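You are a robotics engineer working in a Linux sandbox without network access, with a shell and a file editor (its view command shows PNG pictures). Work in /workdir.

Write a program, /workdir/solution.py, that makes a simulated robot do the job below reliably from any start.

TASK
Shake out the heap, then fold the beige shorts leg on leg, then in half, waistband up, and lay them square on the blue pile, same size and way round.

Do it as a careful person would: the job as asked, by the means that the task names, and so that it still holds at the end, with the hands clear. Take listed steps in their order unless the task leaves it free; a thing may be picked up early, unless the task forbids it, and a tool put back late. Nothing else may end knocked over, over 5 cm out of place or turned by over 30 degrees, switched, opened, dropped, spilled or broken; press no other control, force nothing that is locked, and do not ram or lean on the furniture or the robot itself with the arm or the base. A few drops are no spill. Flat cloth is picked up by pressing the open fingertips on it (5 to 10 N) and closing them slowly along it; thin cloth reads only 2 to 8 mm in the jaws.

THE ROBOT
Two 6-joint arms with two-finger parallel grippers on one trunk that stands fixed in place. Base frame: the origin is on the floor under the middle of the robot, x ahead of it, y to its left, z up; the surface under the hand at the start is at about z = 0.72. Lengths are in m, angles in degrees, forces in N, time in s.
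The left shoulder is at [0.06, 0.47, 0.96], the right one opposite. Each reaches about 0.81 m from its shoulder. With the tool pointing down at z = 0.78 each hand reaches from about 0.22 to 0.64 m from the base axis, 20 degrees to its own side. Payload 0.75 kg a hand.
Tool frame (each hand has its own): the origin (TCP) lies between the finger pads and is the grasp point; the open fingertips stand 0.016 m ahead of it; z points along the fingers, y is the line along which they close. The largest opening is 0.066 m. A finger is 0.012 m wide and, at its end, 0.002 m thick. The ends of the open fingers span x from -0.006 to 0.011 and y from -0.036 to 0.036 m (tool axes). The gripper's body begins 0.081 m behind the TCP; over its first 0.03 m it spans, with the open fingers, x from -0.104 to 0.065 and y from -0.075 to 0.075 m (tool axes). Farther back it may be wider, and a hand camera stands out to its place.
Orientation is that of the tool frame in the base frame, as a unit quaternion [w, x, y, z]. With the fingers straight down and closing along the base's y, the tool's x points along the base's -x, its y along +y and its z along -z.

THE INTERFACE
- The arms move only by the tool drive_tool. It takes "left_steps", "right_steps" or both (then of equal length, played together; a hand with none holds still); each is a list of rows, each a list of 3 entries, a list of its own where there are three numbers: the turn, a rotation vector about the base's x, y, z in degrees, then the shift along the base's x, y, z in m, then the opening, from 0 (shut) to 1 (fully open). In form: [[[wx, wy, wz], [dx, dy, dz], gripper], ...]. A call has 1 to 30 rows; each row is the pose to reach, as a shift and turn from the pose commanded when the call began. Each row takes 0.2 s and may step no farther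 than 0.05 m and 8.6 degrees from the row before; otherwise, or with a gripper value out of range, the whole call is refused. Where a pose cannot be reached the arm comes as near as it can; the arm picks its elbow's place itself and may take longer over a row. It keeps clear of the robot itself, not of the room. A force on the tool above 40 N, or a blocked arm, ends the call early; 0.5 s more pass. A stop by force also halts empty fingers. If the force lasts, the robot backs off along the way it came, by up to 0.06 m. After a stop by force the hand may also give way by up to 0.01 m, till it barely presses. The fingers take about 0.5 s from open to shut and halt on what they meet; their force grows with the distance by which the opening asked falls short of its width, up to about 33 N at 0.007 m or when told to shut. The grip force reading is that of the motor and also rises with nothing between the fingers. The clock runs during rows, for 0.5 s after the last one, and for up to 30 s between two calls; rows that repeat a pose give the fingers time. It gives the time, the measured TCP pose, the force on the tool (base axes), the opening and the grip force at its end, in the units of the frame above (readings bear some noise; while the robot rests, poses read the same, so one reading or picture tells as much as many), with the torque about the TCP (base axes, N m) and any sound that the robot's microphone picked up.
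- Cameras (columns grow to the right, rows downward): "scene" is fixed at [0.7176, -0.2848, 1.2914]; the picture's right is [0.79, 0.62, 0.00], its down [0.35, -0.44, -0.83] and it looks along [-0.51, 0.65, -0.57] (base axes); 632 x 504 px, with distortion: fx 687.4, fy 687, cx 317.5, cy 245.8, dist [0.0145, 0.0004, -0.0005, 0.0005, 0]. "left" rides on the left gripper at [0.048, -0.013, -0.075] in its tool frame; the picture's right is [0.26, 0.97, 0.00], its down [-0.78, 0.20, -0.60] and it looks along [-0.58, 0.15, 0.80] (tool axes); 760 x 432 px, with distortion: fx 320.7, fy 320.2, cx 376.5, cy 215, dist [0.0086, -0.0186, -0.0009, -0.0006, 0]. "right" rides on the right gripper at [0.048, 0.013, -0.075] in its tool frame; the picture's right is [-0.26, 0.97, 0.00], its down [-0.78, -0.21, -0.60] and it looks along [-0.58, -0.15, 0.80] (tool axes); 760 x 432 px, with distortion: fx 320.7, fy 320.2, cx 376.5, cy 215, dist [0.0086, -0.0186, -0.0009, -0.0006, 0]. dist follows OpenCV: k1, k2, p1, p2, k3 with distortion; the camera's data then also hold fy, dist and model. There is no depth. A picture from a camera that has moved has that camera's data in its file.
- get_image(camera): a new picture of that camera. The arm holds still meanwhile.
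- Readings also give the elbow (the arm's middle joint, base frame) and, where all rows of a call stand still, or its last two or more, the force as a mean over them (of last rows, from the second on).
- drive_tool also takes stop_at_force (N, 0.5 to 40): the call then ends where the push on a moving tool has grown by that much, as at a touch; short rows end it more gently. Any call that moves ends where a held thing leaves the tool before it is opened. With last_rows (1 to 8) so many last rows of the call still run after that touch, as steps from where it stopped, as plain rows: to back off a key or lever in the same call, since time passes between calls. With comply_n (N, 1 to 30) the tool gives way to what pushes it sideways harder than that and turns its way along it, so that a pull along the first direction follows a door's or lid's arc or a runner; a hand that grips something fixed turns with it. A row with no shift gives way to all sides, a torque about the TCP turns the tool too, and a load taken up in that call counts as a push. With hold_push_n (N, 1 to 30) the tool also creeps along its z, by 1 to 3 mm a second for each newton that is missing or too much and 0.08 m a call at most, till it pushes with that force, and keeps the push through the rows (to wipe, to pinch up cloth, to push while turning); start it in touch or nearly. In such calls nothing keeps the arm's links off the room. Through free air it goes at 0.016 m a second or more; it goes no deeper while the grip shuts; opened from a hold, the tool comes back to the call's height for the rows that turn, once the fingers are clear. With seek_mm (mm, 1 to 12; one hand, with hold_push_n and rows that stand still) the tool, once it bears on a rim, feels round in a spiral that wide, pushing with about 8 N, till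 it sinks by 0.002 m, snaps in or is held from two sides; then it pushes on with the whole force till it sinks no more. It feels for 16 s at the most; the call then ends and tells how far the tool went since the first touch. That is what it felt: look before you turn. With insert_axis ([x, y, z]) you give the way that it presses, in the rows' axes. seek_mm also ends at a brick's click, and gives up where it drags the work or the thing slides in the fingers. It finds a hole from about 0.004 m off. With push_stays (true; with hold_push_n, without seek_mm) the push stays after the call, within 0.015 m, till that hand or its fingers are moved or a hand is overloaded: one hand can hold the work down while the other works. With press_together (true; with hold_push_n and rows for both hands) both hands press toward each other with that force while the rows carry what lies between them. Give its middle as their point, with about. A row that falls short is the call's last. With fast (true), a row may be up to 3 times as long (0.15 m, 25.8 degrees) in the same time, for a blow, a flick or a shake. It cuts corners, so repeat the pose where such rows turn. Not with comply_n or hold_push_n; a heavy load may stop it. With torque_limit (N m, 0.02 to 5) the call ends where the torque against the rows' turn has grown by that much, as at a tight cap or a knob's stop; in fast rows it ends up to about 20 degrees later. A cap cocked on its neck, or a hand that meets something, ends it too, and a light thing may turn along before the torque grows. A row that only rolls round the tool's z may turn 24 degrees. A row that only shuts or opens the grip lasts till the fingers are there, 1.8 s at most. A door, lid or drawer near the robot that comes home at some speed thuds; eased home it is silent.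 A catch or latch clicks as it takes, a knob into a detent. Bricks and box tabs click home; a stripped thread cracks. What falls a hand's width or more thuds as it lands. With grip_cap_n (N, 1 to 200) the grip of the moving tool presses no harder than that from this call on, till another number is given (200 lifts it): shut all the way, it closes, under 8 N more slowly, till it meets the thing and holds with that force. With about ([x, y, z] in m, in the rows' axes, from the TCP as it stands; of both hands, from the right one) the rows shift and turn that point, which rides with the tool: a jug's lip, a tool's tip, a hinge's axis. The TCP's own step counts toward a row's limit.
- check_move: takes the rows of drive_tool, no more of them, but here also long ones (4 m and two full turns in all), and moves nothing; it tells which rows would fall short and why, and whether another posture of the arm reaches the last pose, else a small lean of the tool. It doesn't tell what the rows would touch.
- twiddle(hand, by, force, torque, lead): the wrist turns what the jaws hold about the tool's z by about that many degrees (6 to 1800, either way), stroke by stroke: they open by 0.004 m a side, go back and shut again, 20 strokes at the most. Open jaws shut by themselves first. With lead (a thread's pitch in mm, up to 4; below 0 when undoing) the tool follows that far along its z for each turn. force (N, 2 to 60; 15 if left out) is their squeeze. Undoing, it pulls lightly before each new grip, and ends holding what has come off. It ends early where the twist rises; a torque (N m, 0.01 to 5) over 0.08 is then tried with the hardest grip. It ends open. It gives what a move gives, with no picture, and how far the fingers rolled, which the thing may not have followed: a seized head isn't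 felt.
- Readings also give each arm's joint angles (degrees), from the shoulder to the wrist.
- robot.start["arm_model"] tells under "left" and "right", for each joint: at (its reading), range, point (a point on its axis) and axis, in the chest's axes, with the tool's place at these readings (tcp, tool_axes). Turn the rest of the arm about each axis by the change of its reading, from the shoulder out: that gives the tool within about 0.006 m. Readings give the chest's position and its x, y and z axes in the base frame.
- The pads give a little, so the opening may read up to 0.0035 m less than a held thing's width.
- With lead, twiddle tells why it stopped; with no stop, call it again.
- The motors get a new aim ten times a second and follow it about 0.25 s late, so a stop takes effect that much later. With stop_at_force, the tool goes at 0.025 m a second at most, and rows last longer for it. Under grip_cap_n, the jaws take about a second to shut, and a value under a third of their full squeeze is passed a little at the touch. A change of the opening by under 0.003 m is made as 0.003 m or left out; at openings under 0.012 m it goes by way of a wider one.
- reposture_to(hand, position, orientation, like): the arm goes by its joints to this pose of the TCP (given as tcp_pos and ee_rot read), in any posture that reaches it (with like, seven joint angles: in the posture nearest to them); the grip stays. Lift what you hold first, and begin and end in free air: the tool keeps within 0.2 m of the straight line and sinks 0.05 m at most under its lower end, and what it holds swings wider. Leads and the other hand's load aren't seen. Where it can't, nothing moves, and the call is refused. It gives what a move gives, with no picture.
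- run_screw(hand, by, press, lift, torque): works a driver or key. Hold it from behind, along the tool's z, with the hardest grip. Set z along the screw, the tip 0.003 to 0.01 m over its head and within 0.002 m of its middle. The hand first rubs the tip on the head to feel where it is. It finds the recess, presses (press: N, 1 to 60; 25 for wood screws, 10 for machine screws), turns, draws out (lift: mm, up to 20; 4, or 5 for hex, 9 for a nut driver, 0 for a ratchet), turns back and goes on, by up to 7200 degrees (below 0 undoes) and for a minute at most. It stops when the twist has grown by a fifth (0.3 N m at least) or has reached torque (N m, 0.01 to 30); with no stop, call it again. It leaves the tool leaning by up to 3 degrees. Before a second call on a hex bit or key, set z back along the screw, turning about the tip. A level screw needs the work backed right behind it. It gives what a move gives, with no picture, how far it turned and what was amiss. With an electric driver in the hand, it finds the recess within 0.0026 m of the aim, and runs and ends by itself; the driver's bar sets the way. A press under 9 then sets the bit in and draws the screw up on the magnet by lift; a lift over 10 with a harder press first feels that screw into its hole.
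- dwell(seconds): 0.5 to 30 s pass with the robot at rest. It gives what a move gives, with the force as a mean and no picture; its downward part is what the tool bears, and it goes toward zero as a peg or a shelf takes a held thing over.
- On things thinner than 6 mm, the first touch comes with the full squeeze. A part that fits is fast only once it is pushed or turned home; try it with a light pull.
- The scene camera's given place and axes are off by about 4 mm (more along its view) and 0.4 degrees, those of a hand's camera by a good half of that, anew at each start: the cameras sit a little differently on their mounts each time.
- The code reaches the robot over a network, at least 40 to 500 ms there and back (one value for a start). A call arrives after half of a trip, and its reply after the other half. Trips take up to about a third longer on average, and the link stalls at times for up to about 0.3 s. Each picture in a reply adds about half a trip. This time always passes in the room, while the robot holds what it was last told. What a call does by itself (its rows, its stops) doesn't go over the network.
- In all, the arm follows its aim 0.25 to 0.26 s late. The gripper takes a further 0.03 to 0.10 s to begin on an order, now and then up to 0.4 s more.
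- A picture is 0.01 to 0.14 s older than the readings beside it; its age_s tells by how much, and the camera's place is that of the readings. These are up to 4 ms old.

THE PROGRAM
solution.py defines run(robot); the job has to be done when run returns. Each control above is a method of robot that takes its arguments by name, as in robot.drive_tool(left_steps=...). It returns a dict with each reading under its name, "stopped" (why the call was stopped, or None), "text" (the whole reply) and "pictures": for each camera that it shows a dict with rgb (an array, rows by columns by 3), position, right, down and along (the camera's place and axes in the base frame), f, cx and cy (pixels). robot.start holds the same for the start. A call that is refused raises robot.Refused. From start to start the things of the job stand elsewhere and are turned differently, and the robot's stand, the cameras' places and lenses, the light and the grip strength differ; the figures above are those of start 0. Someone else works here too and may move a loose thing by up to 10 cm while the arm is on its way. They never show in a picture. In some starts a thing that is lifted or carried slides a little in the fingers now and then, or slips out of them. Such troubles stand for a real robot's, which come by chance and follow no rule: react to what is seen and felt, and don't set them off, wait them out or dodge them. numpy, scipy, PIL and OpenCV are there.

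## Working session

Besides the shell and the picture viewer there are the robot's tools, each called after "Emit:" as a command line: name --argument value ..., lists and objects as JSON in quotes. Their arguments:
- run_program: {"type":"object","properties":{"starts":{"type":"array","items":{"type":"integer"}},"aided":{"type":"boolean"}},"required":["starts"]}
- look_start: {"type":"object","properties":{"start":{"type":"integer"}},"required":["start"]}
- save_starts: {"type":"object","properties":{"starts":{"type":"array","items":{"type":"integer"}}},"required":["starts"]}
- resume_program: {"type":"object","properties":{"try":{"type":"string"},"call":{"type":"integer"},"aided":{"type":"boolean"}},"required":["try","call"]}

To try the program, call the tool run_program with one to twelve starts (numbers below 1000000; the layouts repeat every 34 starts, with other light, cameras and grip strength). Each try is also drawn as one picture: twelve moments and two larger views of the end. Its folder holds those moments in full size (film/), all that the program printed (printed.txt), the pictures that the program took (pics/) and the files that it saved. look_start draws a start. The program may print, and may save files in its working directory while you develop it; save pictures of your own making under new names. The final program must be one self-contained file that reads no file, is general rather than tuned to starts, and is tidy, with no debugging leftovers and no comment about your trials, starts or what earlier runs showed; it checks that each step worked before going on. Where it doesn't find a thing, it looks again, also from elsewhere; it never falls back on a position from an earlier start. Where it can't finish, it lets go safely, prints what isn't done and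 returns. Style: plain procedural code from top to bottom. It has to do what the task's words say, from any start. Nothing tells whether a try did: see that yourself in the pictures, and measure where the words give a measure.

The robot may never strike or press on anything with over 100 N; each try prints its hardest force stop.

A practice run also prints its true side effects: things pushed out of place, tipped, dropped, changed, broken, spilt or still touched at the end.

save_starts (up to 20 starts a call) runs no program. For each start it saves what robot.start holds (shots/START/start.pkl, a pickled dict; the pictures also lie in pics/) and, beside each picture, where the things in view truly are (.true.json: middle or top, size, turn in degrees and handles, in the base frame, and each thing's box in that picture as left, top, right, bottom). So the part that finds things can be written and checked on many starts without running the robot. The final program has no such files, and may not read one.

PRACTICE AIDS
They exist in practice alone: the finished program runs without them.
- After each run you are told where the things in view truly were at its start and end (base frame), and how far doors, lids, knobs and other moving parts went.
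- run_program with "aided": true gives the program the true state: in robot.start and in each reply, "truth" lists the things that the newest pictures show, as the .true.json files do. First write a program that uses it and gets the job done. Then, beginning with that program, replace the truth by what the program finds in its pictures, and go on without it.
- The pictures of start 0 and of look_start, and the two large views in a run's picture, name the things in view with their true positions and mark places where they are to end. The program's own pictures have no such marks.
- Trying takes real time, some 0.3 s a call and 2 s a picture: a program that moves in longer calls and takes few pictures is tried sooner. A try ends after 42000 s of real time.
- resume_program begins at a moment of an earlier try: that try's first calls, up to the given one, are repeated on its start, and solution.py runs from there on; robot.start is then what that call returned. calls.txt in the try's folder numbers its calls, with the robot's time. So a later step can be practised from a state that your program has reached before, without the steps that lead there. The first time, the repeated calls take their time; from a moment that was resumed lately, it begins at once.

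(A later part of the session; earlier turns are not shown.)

```bash
cd /workdir; cat dev/d_job.py
```

```text
# ---------------------------------------------------------------- looking

def picture(h):
    reply = S['robot'].get_image(camera=h)
    record(h, reply)  # DEV
    view = make_view(h, reply['pictures'][h])
    return settle(view) if 'board' in S['fit'] else view


def rest_way(h):
    p = np.array([0.33, 0.42 * SIDE[h], 1.08])
    return way(p, radial(h, p, 15, 60 * SIDE[h]), 1, 0.12, by_joints=True)


def look_way(h, xy, height, swing=0):
    """Waypoint from which the hand's camera sees xy from above, between its fingers."""
    for lean_to in azimuth(h, xy) + SIDE[h] * np.arange(swing, -41, -10):
        for lean in range(47, 100, 4):
            tool = orient(lean_to + 155 * SIDE[h], lean, lean_to)
            ray = tool.apply([-0.78, 0.13 * SIDE[h], 0.62])
            p = at(xy, TABLE) + ray * height / ray[2] - tool.apply([0.048, -0.013 * SIDE[h], -0.075])
            if reachable(h, p, tool, 0.025):
                return way(p, tool, 1, 0.12, by_joints=True)
    note('NO LOOK', h, xy)  # DEV
    return rest_way(h)


def look(targets, height, swings=(0,), parked=()):
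    """Pictures from above of each hand's target."""
    views = []
    for swing in swings:
        ways = {h: [look_way(h, xy, height, swing)] for h, xy in targets.items()}
        move({**ways, **{h: [rest_way(h)] for h in parked}}, hold=1)
        views += [picture(h) for h in targets]
    return views


def watch():
    """A picture of the pile and what lies beside it, from the right hand high on its own side."""
    wrist = at(SHOULDER['right'][:2] + 0.4 * towards(azimuth('right', S['pile'])), 1.38)
    tool = radial('right', wrist, 15 + np.degrees(np.arctan2(distance('right', S['pile']) - 0.53, 0.55)), -150)
    if (tool * S['right'][1].inv()).magnitude() > np.radians(5):
        move({'right': [way(wrist + HAND * tool.apply(UP), tool, 1, 0.12, by_joints=True)]}, hold=1)
    return picture('right')


def survey():
    """Looks round, calibrates the cameras and finds table, pile, heap and basket."""
    views = [make_view(h, start) for h, start in S['robot'].start['pictures'].items()]
    for rise in (0.0, 0.1):
        for x, y, z, lean, twist in SURVEY_POSES:
            move({h: [way([x, y * SIDE[h], z + rise], radial(h, [x, y * SIDE[h]], lean, twist * SIDE[h]), 1, 0.1)]
                  for h in HANDS}, hold=1)
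            views += [picture(h) for h in HANDS]
        table = guess_table(views)
        if table is None:
            continue
        S['fit']['table'] = table
        calibrate(views, (0.15, 0.08, 0.04))
        pile = find_pile(views)
        if pile is None:
            continue
        S['fit']['board'] = guess_board(views, fit_box(pile))
        calibrate(views, (0.04, 0.02))
        cloth, pile = find_cloth(views)[0], find_pile(views)
        if cloth is None or pile is None:
            continue
        S['pile'], S['middle'], S['basket'] = fit_box(pile), cells_of(cloth).mean(0), find_basket(views)
        S['shape'] = seen_from(place_of(S['pile']), outline(pile))
        S['clutter'] = np.zeros(MAP_SHAPE, bool) if S['basket'] is None else box_mask(S['basket'], 0.008)
        S['near'] = np.sort(box_corners(S['fit']['table'])[:, 0])[:2].mean()
        note('survey', S['near'], S['basket'], S['pile'], S['fit']['left'][6:].round(1), S['fit']['right'][6:].round(1))  # DEV
        return True
    return False


# ---------------------------------------------------------------- handling cloth

def touch_point(xy, tool, level=TABLE):
    """Where the TCP is when the fingertips touch this level at xy."""
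    axes = tool.as_matrix()
    tip = TIP_DEPTH * axes[:, 2]
    return at(xy - tip[:2], level - tip[2] - min(0.011 * axes[2, 0], -0.006 * axes[2, 0]))


def clears_clutter(p, tool):
    """Whether the gripper keeps off what else stands on the table."""
    body = p + tool.apply(GRIPPER)
    return not (sample(S['clutter'], body) & (body[:, 2] < TABLE + BASKET_HEIGHT + 0.005)).any()


def has_room(p, tool):
    """Whether the gripper and the wrist keep off the clutter and off the robot's own stand."""
    along = tool.apply(UP)[0]
    return p[0] - 0.07 * along > NEAREST and p[0] - 0.29 * along > NEAREST - 0.08 and clears_clutter(p, tool)


def clears_left_arm(left, p, tool):
    """Whether the right gripper keeps to the right of the left arm in its pose left."""
    wrist = (left[0] - 0.27 * left[1].apply(UP))[:2]
    body = p + tool.apply([[0, 0, -HAND], [-0.085, 0, -0.11]])
    return seen_from(np.r_[wrist, azimuth('left', wrist)], body[:, :2])[:, 1].max() < -0.095


def pinch_tool(h, places, yaws, leeway=30, best_lean=0, left=None):
    """The tool with level fingertips and about the best lean that reaches the places, its pads about along one of yaws."""
    choices = [(abs(off) * 20 / max(leeway, 1) + abs(lean - best_lean) + 25 * rank, yaw + off, lean)
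               for rank, yaw in enumerate(yaws) for off in range(-leeway, leeway + 1, 10) for lean in range(-36, 46, 4)]
    for _, yaw, lean in sorted(choices):
        tool = orient(yaw, lean, yaw if abs(wrap(yaw - azimuth(h, places[0]))) < 90 else yaw + 180)
        if all(has_room(p, tool) and reachable(h, p - 0.01 * UP, tool, 0.012) and (not left or clears_left_arm(left, p, tool))
               for p in (touch_point(xy, tool) for xy in places)):
            return tool
    return None


def edge_bite(h, point, outward, yaws, **limits):
    """A pinch over an edge: one finger pins the cloth, the other sweeps in from beside it."""
    start = point + outward * (HALF_OPENING - BITE)
    places = [start, start - outward * SWEEP]
    return places + [pinch_tool(h, places, yaws, **limits)]


def ridge_bite(h, edge, outward, yaw, inset, offs=range(0, 91, 10), left=None):
    """A pinch of all layers next to an edge: both fingers stand on the cloth, with the pads as near yaw as the arm allows."""
    for off in offs:
        place = edge - outward * max(inset, MARGIN + HALF_OPENING * towards(off)[1])
        tool = pinch_tool(h, [place], [yaw - SIDE[h] * off], 0, left=left)
        if tool is not None:
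            break
    return [place, place - 0.002 * outward, tool]


def corner_bite(h, corner, facing, depth, **limits):
    """A pinch across the tip of a corner."""
    inward = unit(sum(corner['edges']))
    place = corner['point'] + inward * (depth + corner['blunt'])
    return [place, place + 0.003 * inward, pinch_tool(h, [place], [heading(inward) + facing], 50, **limits)]


def holds(hands, least=0.0005, most=0.035):
    return all(least < S['reply'][h + '_width'] < most for h in hands)


def has_time():
    """Whether it is early enough to shake the shorts out once more."""
    return S['reply']['time_s'] < PATIENCE


def press(touch):
    """Sinks the fingertips of each hand onto its touch point till they push on the cloth."""
    for h in touch:
        S['sent'][h] = reading(h)
    push = {'hold': 7, 'tries': 1, 'hold_push_n': PUSH, 'insert_axis': [0, 0, -1]}
    if not move({h: [way(touch[h] + 0.012 * UP, rows=2)] for h in touch}, **push):
        move({h: [way(rows=3)] for h in touch}, **push)
    report('press', touch)  # DEV
    for h in touch:
        S[h][0] = at(S[h][0], measured(h)[0][2] - 0.005)
        S['sent'][h] = with_errors(h, *S[h][:2], -1)


def pinch(bites, cloth=None, opening=1.0, trust=1.0, level=TABLE, firm=0.0):
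    """Presses the open fingertips down and closes them; a bite is where they land, where they meet, and the tool."""
    if any(tool is None for _, _, tool in bites.values()):
        note('no tool', {h: b[0].round(3) for h, b in bites.items()})  # DEV
        return False
    S['facing'].update({h: 90 * np.sign(tool.apply([-1, 0, 0])[1]) for h, (_, _, tool) in bites.items()})
    touch = {h: touch_point(start - SKID * towards(azimuth(h, start)), tool, level) for h, (start, _, tool) in bites.items()}
    ways = {}
    for h, (_, _, tool) in bites.items():
        back = -tool.apply(UP) if cloth is not None and tool.apply([1, 0, 0])[2] < 0 else UP
        above = way(touch[h] + 0.09 * back + 0.08 * UP, tool, 1, 0.11, by_joints=True)
        ways[h] = [above if turn == h else way() for turn in bites] + [way(touch[h] + 0.09 * back)]
    if not move(ways):
        return False
    tag('hover')  # DEV
    for h in bites if cloth is not None else ():
        shift = cloth_shift(picture(h), cloth, bites[h][0])
        if shift is None:
            return False
        touch[h][:2] += trust * shift
    move({h: [way(touch[h] + 0.055 * UP, grip=opening), way(touch[h] + 0.025 * UP)] for h in bites})
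    report('low', bites)  # DEV
    press(touch)
    meet = {h: S[h][0] + at(end - start, 0) for h, (start, end, _) in bites.items()}
    if firm:
        move({h: [way(S[h][0] - firm * UP, rows=2)] for h in bites}, hold=1)
        report('firm', bites)  # DEV
    move({h: [way(meet[h] - firm * UP, grip=0.15, rows=5), way(meet[h] + (0.006 - firm) * UP, grip=0)] for h in bites},
         hold=1, grip_cap_n=200)
    report('shut', bites)  # DEV
    move({h: [way(meet[h] + 0.012 * UP, grip=0), way(rows=2), way(meet[h] + 0.05 * UP, rows=2)] for h in bites},
         grip_cap_n=SQUEEZE)
    report('lift', bites)  # DEV
    if not holds(bites, 0.0012):
        release(bites)
        return False
    return True


def release(hands, away=np.zeros(2), rise=0.0):
    """Opens the fingers, and on leaving wipes what stood up between them down towards away."""
    ways = {}
    for h in hands:
        p, tool = S[h][:2]
        ways[h] = []
        for far, up, grip, rows in ((0.01, 0.002 + rise, 0.55, 3), (0.04, 0.01 + rise, 0.55, 3), (0.048, 0.05, 0.55, 2),
                                    (0.03, 0.13, 1, 2)):
            pose = np.maximum(p + at(far * away, up), [min(p[0], NEAREST + 0.01), -1, 0]), tool
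            if not (reachable(h, *pose) and clears_clutter(*pose)):
                pose = carry(h, pose[0] + GRIP_DEPTH * tool.apply(UP), tool_yaw(h), lean=30)['pose'][:2]
            ways[h].append(way(*pose, grip, rows=rows))
    move(ways, grip_cap_n=200)


def set_back(hands, shift=np.zeros(2)):
    """Lowers what was just pinched onto the table again, and lets go."""
    move({h: [way(S[h][0] + at(shift, -0.035), rows=3)] for h in hands})
    release(hands)


def pinch_layers(bites, cloth, widths, firm=0.0):
    """Pinches, and again with a hand whose jaws read outside its widths; whether all read thick enough in the end."""
    for attempt, depth in enumerate((0.0, 0.004, 0.011, 0.018)):
        amiss = {h: [point + depth * (not holds([h], widths[h][1])) * unit(end - start) for point in (start, end)] + [tool]
                 for h, (start, end, tool) in bites.items() if not holds([h], *widths[h][:1 if attempt == 3 else 2])}
        if not amiss:
            break
        held = [h for h in amiss if holds([h])]
        if held:
            set_back(held)
        pinch(amiss, cloth if len(amiss) == len(bites) else None, firm=firm)
    return all(holds([h], widths[h][0]) for h in bites)


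def carry(h, tip, yaw, step=0.048, lean=0):
    """Waypoint that brings the fingertips to tip, or as far above it as the clutter asks for."""
    for rise in np.arange(0, 0.13, 0.01):
        p, tool = reach_pose(h, np.r_[max(tip[0], STAND), tip[1], tip[2] + rise], yaw, lean)
        if all(clears_clutter(p + at(0.02 * towards(angle), -0.012), tool) for angle in range(0, 360, 90)):
            break
    return way(p, tool, step=step)


def tool_yaw(h):
    """The yaw that the hand's tool would have if it stood upright, counted on from the arm's own heading."""
    _, _, z, w = (S[h][1] * DOWN.inv()).as_quat()
    return azimuth(h, S[h][0]) + wrap(2 * np.degrees(np.arctan2(z, w)) - azimuth(h, S[h][0]))


def dangle(xy, z, step, twist=-80, swing=-30):
    """Waypoint for the left hand while the shorts hang from it."""
    return way(*reach_pose('left', at(xy, z), azimuth('left', xy) + twist, 42, swing), step=step, by_joints=True)


def shake(hands, times, hold=1):
    move({h: [way(S[h][0] - 0.1 * k * UP, step=0.12) for _ in range(times) for k in (1, 0)] for h in hands}, hold=hold)
    report('shake', hands)  # DEV
    return holds(hands)


def carry_between(span, stations):
    """Carries an edge between the hands; a station is its middle, its yaw, the row length and the tools' lean."""
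    move({h: [carry(h, middle + at(SIDE[h] * span / 2 * towards(yaw + 90), 0), yaw + S['facing'][h], step, lean)
              for middle, yaw, step, lean in stations] for h in HANDS})
    return holds(HANDS)


def fling(lane):
    """Shakes the shorts by their waistband, swings them out along the lane and draws them back to its start."""
    far = max((s for s in np.arange(0.2, 0.42, 0.01)
               if all(distance(h, within(lane, (s, SIDE[h] * WAIST_SPAN / 2))) < FARTHEST for h in HANDS)), default=0.2)
    stroke = np.interp(far, (0.25, 0.33), (0.35, 0.3))
    track = [(far - stroke, 1.31, 0.08, 57), (far, 1.27, stroke / 2.9, 66), (far + 0.008, 1.265, 0.1, 66),
             (far + 0.008, 1.16, 0.12, 63), (far - 0.03, 1.06, 0.12, 54), (0.13, 0.86, 0.07, 27), (0.03, 0.77, 0.045, 0),
             (0, TABLE + 0.012, 0.03, 0)]
    stations = [(at(within(lane, (s, 0)), z), lane[2], step, lean) for s, z, step, lean in track]
    if not (carry_between(WAIST_SPAN - 0.05, [([0.36, lane[1], 1.0], 0, 0.06, 30)])
            and carry_between(WAIST_SPAN, stations[:1]) and shake(HANDS, 3, 2)):
        return False
    note('fling', lane, float(far))  # DEV
    return carry_between(WAIST_SPAN, stations[1:])


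def free_lane():
    """The place from which the table is free for the open shorts, between the pile and the basket."""
    pile, basket = box_corners(S['fit']['board'])[2, 1], cells_of(S['clutter'])[:, 1].max(initial=-1)
    return np.array([max(0.31, S['near'] + 0.08), min(pile - 0.225, np.clip(basket + 0.19, 0.03, 0.07)), 5])


def put_down():
    """Shakes out what the hands still hold and draws it down onto the table; marks the held point as the next to take."""
    lane, held = free_lane(), [h for h in HANDS if holds([h])]
    if len(held) == 2:
        span = np.linalg.norm(fingertip('left') - fingertip('right'))
        carry_between(span, [(at(within(lane, (0.12, 0)), 1.0), 0, 0.06, 33)])
        release(['right'])
    for h in held[:1]:
        points = [at(within(lane, (s, -0.04)), TABLE + z) for s, z in CORNER_TRACK]
        move({OTHER[h]: [rest_way(OTHER[h])]})
        move({h: [carry(h, at(fingertip(h), max(fingertip(h)[2], 1.05)), tool_yaw(h)), carry(h, points[0], tool_yaw(h), 0.08)]})
        shake([h], 2)
        move({h: [carry(h, p, tool_yaw(h), 0.06) for p in points[1:]]})
        S['tip'], S['middle'] = (fingertip(h)[:2], -towards(lane[2])), within(lane, (0.16, 0))
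        release([h], -towards(lane[2]))


# ---------------------------------------------------------------- making room

def mark_basket(place):
    S['basket'][[0, 1, 4]] = place
    S['clutter'] = box_mask(S['basket'], 0.008)


def see_basket():
    """Looks for the basket about where it was left; whether it was seen."""
< truncated lines 320-567 >
..., float(np.linalg.norm(fingertip('left') - fingertip('right'))))  # DEV
    scale = min(1, (within(lane, (0, span / 2))[0] - STAND) / max(-min(track)[0] * towards(lane[2])[0], CELL))
    return carry_between(span, [(at(within(lane, (scale * s, 0)), TABLE + z), lane[2], step, lean) for s, z, step in track])


def take_inseams(waist, down):
    """The right hand draws the waistband up till the left one can pinch both legs; gives how far from their hems it did."""
    across = towards(heading(down) + 90)
    for x, height in PULLS:
        tag('gap%d' % PULLS.index((x, height)))  # DEV
        top = waist + (x - waist[0]) * down
        hem = top + np.sqrt((RISE + LEG - 0.06) ** 2 - height ** 2) * down
        move({'right': [carry('right', at(xy, TABLE + height), tool_yaw('right'), 0.035) for xy in ((S['right'][0][:2] + top) / 2, top)]})
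        report('pull', ['right'])  # DEV
        if not holds(['right']):
            break
        views = look({'left': hem - 0.027 * down}, 0.41, (10,))
        cloth, bare = find_cloth(views)
        if cloth is None:
            continue
        seam = find_inseam(views[0], edge_point(cloth, hem, down, 0.07), down)
        ends = np.array([edge_point(cloth, seam + side * across, down) for side in (0.04, -0.04)])
        inset = HEM + np.ptp(ends @ down) / 2
        line = ends.mean(0) - inset * down + np.outer(np.arange(-0.04, 0.041, CELL), across)
        gap = line[sample(bare, line)]
        middle = (gap if len(gap) else line).mean(0)
        note('inseams', ends.mean(0), float(height), seam, middle, len(gap) * CELL, 'hem', seen_from(np.r_[hem, heading(down)], middle))  # DEV
        if len(gap) * CELL > WIDEST_GAP:
            continue
        if pinch({'left': [middle, middle - 0.002 * down, pinch_tool('left', [middle], [heading(down)], 20)]}):
            if holds(['left'], BOTH_HEMS, BULKY if (x, height) in PULLS[:2] else 0.035):
                return inset + np.ptp(ends @ down) / 4
            set_back(['left'])
    return None


def fold_legs(cloth, waist, down, length):
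    """Takes the shorts up by their centre line, so that leg falls on leg, and lays them down; gives where."""
    bite = ridge_bite('right', waist + 0.004 * towards(heading(down) + 90), -down, heading(down), 0.042)
    if not pinch_layers({'right': bite}, cloth, {'right': (WHOLE_BAND, BULKY)}):
        return None
    length -= (fingertip('right')[:2] - waist) @ down
    inset = take_inseams(waist, down)
    if inset is None:
        return None
    span, place = length - inset, doubled_place()
    lane = np.r_[within(place, (LEG - inset - span / 2 - 0.007, 0.044)), place[2] - 90]
    if not hang_and_lay(span + SLACK, LEG_TRACK, lane, 0):
        return None
    report('laid'); note('place', place)  # DEV
    S['tip'], S['middle'] = (within(place, DOUBLED[-1]), towards(place[2] + 135)), within(place, (-0.06, 0.14))
    release(HANDS, towards(place[2] - 90), 0.004)
    return place


def fold_bites(ends, place):
    """The bites at both ends of the fold line; the left hand turns aside so that the right one has its pads along it."""
    across, yaw = towards(place[2] + 90), place[2] - 90
    inset = np.clip((ends[1] - ends[0]) @ across - 0.205, 0.046, 0.068)
    inners = [ridge_bite('left', ends[0], -across, yaw, MARGIN, [off]) for off in range(0, 57, 8)]
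    for offs in ((0, 10), (20,), (30,), range(40, 91, 10)):
        for inner in (bite for bite in inners if bite[2] is not None):
            left = touch_point(inner[0] + 0.012 * across, inner[2]), inner[2]
            outer = ridge_bite('right', ends[1], across, yaw, inset, offs, left)
            if outer[2] is not None:
                dev_bites(inner, outer)  # DEV
                return {'left': inner, 'right': outer}
    return None


def take_fold_line(planned):
    """The hands pinch all layers at both ends of the line that halves the doubled shorts, if these lie neatly."""
    for attempt in range(2):
        tag('doubled')  # DEV
        cloth, _ = find_cloth(look(dict(zip(HANDS, within(planned, [(0.09, 0.19), (-0.26, 0.15)]))), 0.55 + 0.04 * attempt))
        if cloth is None:
            continue
        place = fold_corner(cloth & ~S['clutter'], planned)
        ends = [edge_point(cloth, within(place, end), towards(place[2] + side))
                for end, side in (((-SLANT, 0), -90), ((SLANT, 0.27), 90))]
        note('doubled', place, seen_from(place, ends), 'true', seen_from(place, np.array(dev_corners())[:, :2]))  # DEV
        note('misfit', float(doubled_misfit(cloth, place)))  # DEV
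        bites = fold_bites(ends, place)
        if bites is None or doubled_misfit(cloth, place) > CRUMPLED and has_time():
            return False
        if pinch_layers(bites, cloth, BOTH_LEGS, FIRM) or holds(HANDS):
            return True
        for h in HANDS:
            if holds([h]):
                set_back([h])
    return False


def lay_in_half():
    """Lets the shorts fall in half from the fold line between the hands, and lays them down, waistband on top; gives where."""
    span, place = np.linalg.norm(fingertip('left') - fingertip('right')), folded_place()
    if not hang_and_lay(span + SLACK / 2, HALF_TRACK, np.r_[within(place, (0, -0.135)), place[2]], 33):
        return None
    report('over'); note('place', place)  # DEV
    S['middle'] = within(place, (0.13, -0.14))
    release(['right'], towards(place[2] - 135), 0.004)
    return place


def see_folded(corner):
    """Where the folded shorts lie, whose corner the left hand holds, and whether their outline is about the pile's."""
    tag('folded')  # DEV
    hand = np.r_[fingertip('left')[:2], corner[2]]
    guess = np.r_[within(hand, S['pile'][2:4] * [0.5, -0.5] - [0.03, -0.04]), corner[2]]
    behind_hand = box_mask(np.r_[within(hand, (0, 0.1)), 0.28, 0.4, corner[2]])
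    for height in (0.56, 0.62):
        views = look({'right': S['middle'] + [0.02, 0.03]}, height)
        cloth, place = find_cloth(views)[0], find_shape(views, guess, hand[:2], 1)
        if cloth is not None:
            note('folded', place, 'grip', seen_from(place, hand[:2]), misfit(cloth, within(place, S['shape']), behind_hand)); truth('folded')  # DEV
            return place, (misfit(cloth, within(place, S['shape']), behind_hand) < UNTIDY).all()
    return guess, False


def fold_half(doubled):
    """Folds the doubled shorts in half; gives where they lie and whether they are neat."""
    corner = lay_in_half() if take_fold_line(doubled) else None
    return (None, False) if corner is None else see_folded(corner)


def abandon(place):
    """Lets go of untidily folded shorts where the left hand reaches their waistband's upper corner, and marks that."""
    S['tip'], shift = (within(place, (0.14, -0.045)), towards(place[2] - 35)), np.zeros(2)
    if distance('left', S['tip'][0]) > FARTHEST - 0.05:
        shift = 0.04 * towards(place[2] + 135)
        move({'left': [carry('left', fingertip('left') + at(shift, 0.005), tool_yaw('left'), 0.02)]})
    S['tip'] = S['tip'][0] + shift, S['tip'][1]
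    release(['left'], towards(place[2] + 165), 0.004)


# ---------------------------------------------------------------- stacking

def see_pile():
    """Finds where the pile's top is now; whether it was seen."""
    tag('pile')  # DEV
    guess = place_of(S['pile'])
    for swing in (SWING / 2, 0, SWING):
        kind = top_view(look({'left': guess[:2]}, 0.58, (swing,), ['right'])[0], TABLE + PILE_HEIGHT - 0.005)
        seen = np.float32(np.isin(kind, (BLUE, GREY_BLUE))) - (kind == GREEN) - np.float32(0.8) * (kind == TAN)
        place = best_fit(seen, S['shape'], guess, guess[:2], 0.3, 60)
        note('pile', place - guess, float(seen[polygon_mask(within(place, S['shape']))].mean()))  # DEV
        if seen[polygon_mask(within(place, S['shape']))].mean() > 0.4:
            S['pile'][[0, 1, 4]] = place
            S['fit']['board'][:2] += (place - guess)[:2]
            return True
    return False


def tow_path(lead, place, jerk=0):
    """Where to draw the point lead so that the cloth trails from place onto the pile: the places on the way, and the miss."""
    grip, goal = seen_from(place, lead), place_of(S['pile']) + SPRING_BACK - [0.00045 * S['pile'][4], 0, 0]
    arm = grip - HEAVIEST
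    trail = np.linalg.norm(arm) + 0.007 / np.linalg.norm(arm)

    def follow(x):
        points, turns = [lead], [place[2] + jerk * min(x[0] / 0.2, 1)]
        for steer in np.interp(np.linspace(0, 5, 20), range(6), x[1:]):
            points.append(points[-1] + x[0] / 20 * towards(turns[-1] + heading(arm) + steer))
            turns.append(turns[-1] + x[0] / 20 * (np.degrees(towards(steer)[1] / trail) + DRIFT))
        last = np.r_[within(np.r_[points[-1], turns[-1]], -grip), turns[-1]]
        return np.c_[points, turns], (last - goal) * [1, 1, 0.003]

    length = np.linalg.norm((goal - place)[:2]) + 0.01
    best = least_squares(lambda x: np.r_[follow(x)[1] / 0.003, x / [0.3, 60, 60, 60, 50, 35, 25]], np.r_[length, np.zeros(6)],
                         bounds=([0] + [-60] * 6, [1.7 * length + 0.05] + [60] * 6), x_scale=[0.1] + [20] * 6, max_nfev=30)
    track, miss = follow(best.x)
    return track, np.linalg.norm(miss)


def tow(place):
    """Draws the folded shorts onto the pile by what the left hand holds, steering by the right hand's camera."""
    slope, grip = depth_in(box_mask(S['pile'])), seen_from(place, fingertip('left')[:2])
    yaw, lag = tool_yaw('left') - place[2], np.zeros(2)
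    tag('carry')  # DEV
    for step, rows in enumerate((5, 5, 6, 7, 9, 13, 20)):
        lead = fingertip('left')[:2]
        track, miss = tow_path(lead, place, JERK * (step == 0))
        if np.linalg.norm(track[-1, :2] - lead) < 0.005 or not holds(['left']):
            break
        stops = track[rows:0:-max(1, int(0.035 / np.linalg.norm(track[1, :2] - lead)))][::-1]
        heights = TABLE + np.interp(sample(slope, stops), (-0.12, -0.06), (0.035, PILE_HEIGHT + LIFT))
        move({'left': [carry('left', at(stop[:2] + lag, z), yaw + stop[2]) for stop, z in zip(stops, heights)]})
        hand = np.r_[fingertip('left')[:2], stops[-1, 2]]
        lag = np.clip(lag + (stops[-1] - hand)[:2], -0.012, 0.012)
        place = find_shape([watch()], np.r_[within(hand, -grip), hand[2]], hand[:2], 4, lifted=True)
        note('towed', float(miss), 'aim', stops[-1], 'hand', fingertip('left'), 'seen', place, 'grip', seen_from(place, hand[:2]))  # DEV
    move({'left': [carry('left', at(fingertip('left')[:2] + lag, TABLE + PILE_HEIGHT + 0.024), yaw + place[2], 0.02)]})
    release(['left'], towards(place[2] + 165), 0.004)
    return place


def towing_bite(place, seen=None, least=0.04):
    """The left hand's pinch over the fold, as near the left edge of the folded shorts as the pile's flank and what is seen allow."""
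    points = [within(place, S['pile'][2:4] * [-0.5, 0.5] - [0, inset]) for inset in least + np.arange(4) * 0.02]
    flank = box_mask(S['pile'], 0.04) & ~sample(box_mask(S['pile'], 0.04), place[:2])
    beside = within(place * [0, 0, 1], (0.02, 0.022))
    point = min(points, key=lambda point: 2 * sample(flank, point) + (seen is not None and sample(seen, point + beside) <= 0))
    return edge_bite('left', point, -towards(place[2]), [place[2] + 90, place[2] - 90])


def pile_faults(views, seen):
    """What is amiss with the pile and the shorts on top of it, or None."""
    blue = np.all([top_view(view, TABLE + PILE_HEIGHT / 2) == BLUE for view in views], axis=0)
    beyond = -depth_in(box_mask(S['pile']))
    shorts = morph((seen > 0) & (beyond < 0.06) & box_mask(S['fit']['table'], -0.04), cv2.MORPH_OPEN, 0.006)
    note('faults', float(beyond[shorts].max(initial=-1)))  # DEV
    if blobs(blue & (beyond > 0.02) & (beyond < 0.12)):
        return 'the blue pile has shifted'
    if (beyond[shorts] > 0.036).any():
        return 'the shorts lie on the pile, but they stick out over its edge'
    return None


def stack(place):
    """Brings the folded shorts square onto the pile; gives None when they lie there, else what is amiss."""
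    bite, inset = towing_bite(place), 0.04
    lever, better = seen_from(place, [fingertip('left')[:2], bite[1]]) @ [-1, 1]
    if lever < min(LEVER, better - 0.02) and bite[2] is not None:
        note('REGRIP')  # DEV
        release(['left'], towards(place[2] + 165), 0.004)
    for attempt in range(5):
        if holds(['left']):
            place, inset = tow(place), 0.04
        tag('end')  # DEV
        views = look({'left': place[:2]}, 0.56, (SWING, 0), ['right'])
        place = find_shape(views, place, place[:2], 0.3)
        level = TABLE + (PILE_HEIGHT + 0.01) * sample(box_mask(S['pile'], 0.035), towing_bite(place)[1])
        seen = cloth_evidence(views, level + 0.005)
        miss = np.abs(seen_from(place_of(S['pile']), within(place, S['shape'])) - S['shape']).max()
        note('stacked', place - place_of(S['pile']), float(miss), TR.get('folded blue shorts', {}).get('centre')); truth('end')  # DEV
        if miss < NEAT:
            return pile_faults(views, seen)
        bite = towing_bite(place, seen, inset)
        if attempt == 4 or tow_path(bite[1], place)[1] > 0.4 * miss:
            break
        pinch({'left': bite}, level=level)
        inset += 0.025
    return 'the folded shorts lie %.1f cm off the pile' % (100 * miss)


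# ---------------------------------------------------------------- the job

def fold_and_stack():
    """Gives None when the shorts lie folded on the pile, else what is left undone."""
    while has_time():
        flat = shake_out()
        doubled = fold_legs(*flat) if flat else None
        place, neat = fold_half(doubled) if doubled is not None and see_pile() else (None, False)
        if neat:
            return stack(place)
        if place is not None and not has_time():
            return stack(place) or 'the shorts lie on the pile, but they are not folded neatly'
        if place is not None:
            abandon(place)
        put_down()
    return 'the shorts could not be folded neatly, and they are not on the pile'


def do_job():
    """Gives a list of what is left undone."""
    if not survey():
        return ['the table, the pile or the heap was not found, so the shorts are neither folded nor stacked']
    if S['basket'] is None:
        return [fold_and_stack()]
    home = place_of(S['basket'])
    slide_basket(far_corner())
    undone = [fold_and_stack()]
    see_basket()
    if not slide_basket(home):
        undone.append('the basket was not seen back in its place')
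    return undone


def run(robot):
    S.update(robot=robot, reply=robot.start, tip=None, facing={},
             fit={'scene': np.zeros(6), 'left': np.zeros(12), 'right': np.zeros(12)})
    S['sent'] = {h: reading(h) for h in HANDS}
    for h in HANDS:
        S[h] = measured(h) + [1.0]
    dev_start()  # DEV
    undone = do_job()
    move({h: [rest_way(h)] for h in HANDS})
    for what in filter(None, undone):
        print('Not done: %s.' % what)
```

```bash
cd /workdir; sed -n 318,570p dev/d_job.py
```

```text
def see_basket():
    """Looks for the basket about where it was left; whether it was seen."""
    tag('basket')  # DEV
    guess, shape = place_of(S['basket']), box_corners(S['basket'] * [0, 0, 1, 1, 0])
    for height, swing in ((0.5, 0), (0.58, -20)):
        seen = basket_evidence(look({'right': guess[:2]}, height, (swing,), ['left']))
        place = best_fit(seen, shape, guess, guess[:2], 0.3, 60)
        note('basket', place, [TR.get('work basket', {}).get(k) for k in ('centre', 'yaw')])  # DEV
        if seen[polygon_mask(within(place, shape))].mean() > 0.45:
            mark_basket(place)
            return True
    return False


def wall_pose(place):
    """The pose in which the right hand holds the near end of the basket's right wall when the basket is at place."""
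    p = at(within(place, [0.05, 0] - S['basket'][2:4] / 2), TABLE + BASKET_HEIGHT - 0.014)
    tools = [orient(place[2], lean, place[2]) for lean in sorted(range(0, 57, 2), key=lambda lean: abs(lean - 32))]
    return p, next((tool for tool in tools if reachable('right', p, tool, 0.008)), tools[0])


def slide_basket(goal):
    """The right hand slides the basket by its wall to the place goal; whether it was then seen there."""
    aim = goal
    for _ in range(3):
        poses = [wall_pose(place) for place in np.linspace(place_of(S['basket']), aim, 5)]
        p, tool = poses[0]
        if move({'right': [way(p + 0.1 * UP, tool, 1, 0.11, by_joints=True), way(p + 0.05 * UP), way(p, rows=2)]}, tries=1):
            move({'right': [way(grip=0, rows=4)]}, hold=1, grip_cap_n=WALL_GRIP)
        held = holds(['right'])
        if held:
            move({'right': [way(*pose, step=0.03) for pose in poses[1:]]})
            mark_basket(goal)
        p, tool = S['right'][:2]
        move({'right': [way(grip=0.7, rows=3), way(p + 0.06 * (UP - tool.apply(UP)), rows=3)]}, grip_cap_n=200)
        if not see_basket():
            return False
        miss = goal - place_of(S['basket'])
        if np.linalg.norm(miss[:2]) < 0.025 and abs(miss[2]) < 12:
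            return True
        aim = aim + held * np.clip(miss, -0.025, 0.025)
    return False


def far_corner():
    """The place in the table's far right corner where the basket is out of the way."""
    table = S['fit']['table']
    return np.r_[within(place_of(table), ((table - S['basket'])[2:4] / 2 - 0.012) * [1, -1]), table[4]]


# ---------------------------------------------------------------- shaking out

def see_heap(attempt):
    """Where the cloth lies and where the table is bare: from close by at a marked corner or the heap, else by both hands."""
    if attempt < 3:
        near = S['tip'][0] - 0.05 * S['tip'][1] if S['tip'] else S['middle']
        return find_cloth(look({'left': near}, 0.42 + 0.04 * attempt, (0, SWING), ['right']))
    views = look({h: S['middle'] + [0.01, 0.16 * SIDE[h]] for h in HANDS}, 0.52 + 0.02 * attempt)
    move({h: [rest_way(h)] for h in HANDS})
    return find_cloth(views)


def likely_corners(cloth, bare):
    """The corners of the cloth, the likeliest ends of the waistband first: one at the mark, then the sharpest."""
    corners = sorted(find_corners(cloth, bare), key=roundness)
    if not S['tip']:
        return corners
    marked = [c for c in corners if np.linalg.norm(c['point'] - S['tip'][0]) < 0.06 and sum(c['edges']) @ S['tip'][1] < 0]
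    return marked + find_tip(cloth, *S['tip']) + corners


def draw_out(h, corner):
    """Lays a corner that was pinched together with other cloth down farther out, and marks it."""
    outward = -unit(sum(corner['edges']))
    S['tip'] = corner['point'] + 0.03 * outward, outward
    set_back([h], 0.03 * outward)


def take_first_corner():
    """The left hand pinches an end of the waistband; the right one fetches it if it is out of reach."""
    for attempt in range(5):
        tag('heap')  # DEV
        cloth, bare = see_heap(attempt)
        if cloth is None:
            continue
        S['middle'], corners = cells_of(cloth).mean(0), likely_corners(cloth, bare)
        dev_corner(corners, (2, 3))  # DEV
        choices = ((h, corner, corner_bite(h, corner, facing, 0.016)) for corner in corners[:4]
                   for h, facing in (('left', 180), ('right', 0), ('right', 180)))
        h, corner, bite = next((choice for choice in choices if choice[2][2] is not None), (None,) * 3)
        if not (bite and pinch({h: bite}, cloth, 0.72, 0)):
            S['tip'] = S['tip'] if attempt < 2 else None
        elif h == 'right':
            put_down()
        elif attempt >= 2 or holds([h], most=ONE_CORNER[h]):
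            return True
        else:
            draw_out(h, corner)
    return False


def far_corners(cloth, bare, goal, small_too):
    """The corners near goal that may end the waistband whose other end the left hand holds, the likeliest first."""
    held = fingertip('left')
    return [corner for size in (7, 4)[:1 + small_too] for corner in sorted(find_corners(cloth, bare, size), key=roundness)
            if 0.25 < np.linalg.norm(at(corner['point'], TABLE) - held) < 0.345
            and max(edge @ unit(held[:2] - corner['point']) for edge in corner['edges']) > 0.3
            and np.linalg.norm(corner['point'] - goal) < 0.13 and roundness(corner) < 8]


def pinch_far_corner(goal, stage):
    """The right hand looks for the waistband's far end near goal and pinches it, once more if it reads too thick."""
    aim, height = ((0.02, -0.11), 0.43) if stage else ((-0.01, -0.075), 0.4)
    S['tip'] = None
    for attempt in range(3):
        tag('fan%d' % stage)  # DEV
        cloth, bare = find_cloth(look({'right': goal + aim}, height))
        corners = [] if cloth is None else likely_corners(cloth, bare) if S['tip'] else far_corners(cloth, bare, goal, stage > 1)
        if corners: note('FOUND'); dev_corner(corners[:1], (2, 3), None, fingertip('left'))  # DEV
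        if not (corners and pinch({'right': corner_bite('right', corners[0], 0, 0.018, best_lean=28)}, cloth, 0.72)):
            break
        if attempt == 2 or holds(['right'], most=ONE_CORNER['right']):
            break
        draw_out('right', corners[0])
    S['tip'] = None
    return holds(['right'])


def take_second_corner():
    """Shakes the shorts from the left hand, lays them out in a curve and peels them back to pinch the waistband's far end."""
    goal = np.array([max(0.33, S['near'] + 0.14), min(0.05, box_corners(S['fit']['board'])[:, 1].min() - 0.24)])
    shear, over_pile = np.array([[1, (0.05 - goal[1]) / 0.55], [0, 1]]), PILE_HEIGHT * (goal[1] < 0.05)
    here, twist = S['left'][0], -inverse('left', *S['left'][:2])[0][5]
    S['tip'], S['middle'] = None, goal + [0.1, 0.08] @ shear
    top = dangle(goal + [0.055, 0.05] @ shear, 1.41 + over_pile, 0.08)
    move({'left': [dangle(here[:2], here[2] + 0.1, 0.05, twist, 0), top], 'right': [way(), rest_way('right')]})
    if not shake(['left'], 2):
        return False
    move({'left': [dangle(goal + offset @ shear, z + share * over_pile, step) for offset, z, share, step in FAN_TRACK]})
    for stage, offset in enumerate(PEELING):
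        move({'left': [dangle(goal + offset @ shear, 0.875, 0.04)]})
        if not holds(['left']):
            break
        if pinch_far_corner(goal, stage):
            S['facing'] = {'left': 90, 'right': 90}
            return holds(HANDS)
    return False


def lay_flat(unroll):
    """Flings the shorts out and lets go; the right hand may first draw them on to unroll. Gives the waistband's ends."""
    lane = free_lane()
    S['middle'] = within(lane, (0.1, 0))
    if not fling(lane):
        return None
    ends = np.array([fingertip(h)[:2] + [-0.03, INSET * SIDE[h]] for h in HANDS])
    if not unroll:
        release(HANDS, BACK)
        return ends
    drag = 0.05 * towards(lane[2] - 90)
    release(['left'], BACK)
    move({'right': [way(S['right'][0] + at(drag, 0.006), rows=4)]})
    release(['right'], BACK)
    return ends + 0.7 * drag


def coverage(bare, left, right):
    """The share of the table that is covered, of what open shorts would cover behind a waistband with these ends."""
    shape = [(0.0, 0.18), (0.2, 0.24), (0.4, 0.24), (0.4, -0.24), (0.2, -0.24), (0.0, -0.18)]
    return 1 - bare[polygon_mask(within(np.r_[(left + right) / 2, heading(left - right) - 90], shape))].mean()


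def shake_out():
    """From the heap to shorts that lie open with their waistband towards the robot; gives them and their centre line."""
    if not (take_first_corner() and any(take_second_corner() for _ in range(2) if holds(['left']))):
        return None
    ends = lay_flat(True)
    for attempt, (least_cover, least_width) in enumerate(((1.0, 1.0), (0.9, 0.368), (0.89, 0.362), (0.87, 0.355))):
        if ends is None:
            break
        tag('flat')  # DEV
        cloth, bare = find_cloth(look({h: S['middle'] + [0.01, 0.16 * SIDE[h]] for h in HANDS}, 0.58))
        if cloth is None:
            break
        left, right = ends = waist_ends(cloth, *ends)
        width, across, down = np.linalg.norm(left - right), unit(left - right), towards(heading(left - right) - 90)
        waist, covered = edge_point(cloth, (left + right) / 2, -down), coverage(bare, left, right)
        length = (edge_point(cloth, waist + (RISE + LEG) * down, down, 0.07) - waist) @ down
        note('flat', left, right, float(width), float(covered)); truth('flat'); note('centre', waist, float(length))  # DEV
        S['tip'] = left, unit(across - down)
        if length > 0.42 and covered > least_cover and least_width < width < 0.395:
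            return cloth, waist, down, length
        if attempt == 3 or covered < 0.8 or width > 0.4 or attempt and length < 0.42:
            break
        bites = {h: edge_bite(h, end - SIDE[h] * across * INSET, -down, [heading(-SIDE[h] * across)]) for h, end in zip(HANDS, ends)}
        if pinch(bites, cloth):
            ends = lay_flat(attempt and width < 0.362)
    return None


# ---------------------------------------------------------------- folding

def free_table(overlap):
    """How far each cell lies from the table's edge, the basket and the board, whose rim may be overlapped."""
    return depth_in(box_mask(S['fit']['table']) & ~S['clutter'] & ~box_mask(S['fit']['board'], -overlap))


def clearance(room, place, corners):
    """The least room along the outline with these corners at a place."""
    return sample(room, within(place, np.linspace(corners, np.roll(corners, 1, 0), 6))).min()


def doubled_place():
    """Where the doubled shorts are to lie: as near as there is room to where both hands reach their fold line best."""
    room = free_table(0.04)

    def cost(place):
        return (((place - HANDIEST) / [0.03, 0.04, 6]) ** 2).sum() + 3 * np.exp(-clearance(room, place, DOUBLED * [1, 1.1]) / 0.02)

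    return min((np.array([x, y, turn]) for x in np.arange(0.56, 0.63, 0.01) for y in np.arange(-0.04, 0.2, 0.01)
                for turn in range(85, 110, 3)), key=cost)


def folded_place():
    """Where the corner between both folds is to lie so that the shorts trail from there square onto the pile."""
    room, goal, final = free_table(0.01), box_corners(S['pile'])[1], S['pile'][4]

    def cost(place):
        length = np.linalg.norm(goal - place[:2])
        steer = 0.19 * (final - place[2]) / length
        astray = wrap(heading(goal - place[:2]) - (final + place[2]) / 2 - 123 - steer)
        far_left, far_right, near_right = within(place, [(0.335, -0.02), (0.335, -0.25), (0, -0.25)])
        margins = np.r_[clearance(room, place, [(0, 0), (0.34, 0), (0.34, -0.2), (0.26, -0.31), (0, -0.3)]),
                        near_right[0] - NEAREST, 0.77 - distance('left', far_left), 0.77 - distance('right', far_right)]
        return np.exp(-margins / 0.02).sum() + (steer / 25) ** 2 + (astray / 12) ** 2 + length

    return min((np.array([x, y, turn]) for x in np.arange(0.28, 0.52, 0.015) for y in np.arange(0.04, 0.46, 0.015)
                for turn in range(-45, 11, 5)), key=cost)


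def hang_and_lay(span, track, lane, lean):
    """Lifts the line between the hands till both halves hang from it, then lays them down along the lane to its start."""
    tips = [fingertip(h)[:2] for h in HANDS]
    here = np.r_[np.mean(tips, 0), heading(tips[0] - tips[1]) - 90]
    S['facing'] = {h: tool_yaw(h) - here[2] for h in HANDS}
    turning = np.linspace(here, np.r_[within(lane, (0.2 * np.sign(track[0][0]), 0)), lane[2]], 5)
    rising = [(at(turning[1], 0.97), turning[1, 2], 0.05, lean)] + [(at(p, 1.17), p[2], 0.07, 0) for p in turning[2:]]
    if not (carry_between(span, rising) and shake(HANDS, 2, 2)):
        return False
    report('hung'); note('span', float(span), float(np.linalg.norm(fingertip('left') - fingertip('right'))))  # DEV
    scale = min(1, (within(lane, (0, span / 2))[0] - STAND) / max(-min(track)[0] * towards(lane[2])[0], CELL))
    return carry_between(span, [(at(within(lane, (scale * s, 0)), TABLE + z), lane[2], step, lean) for s, z, step in track])
```

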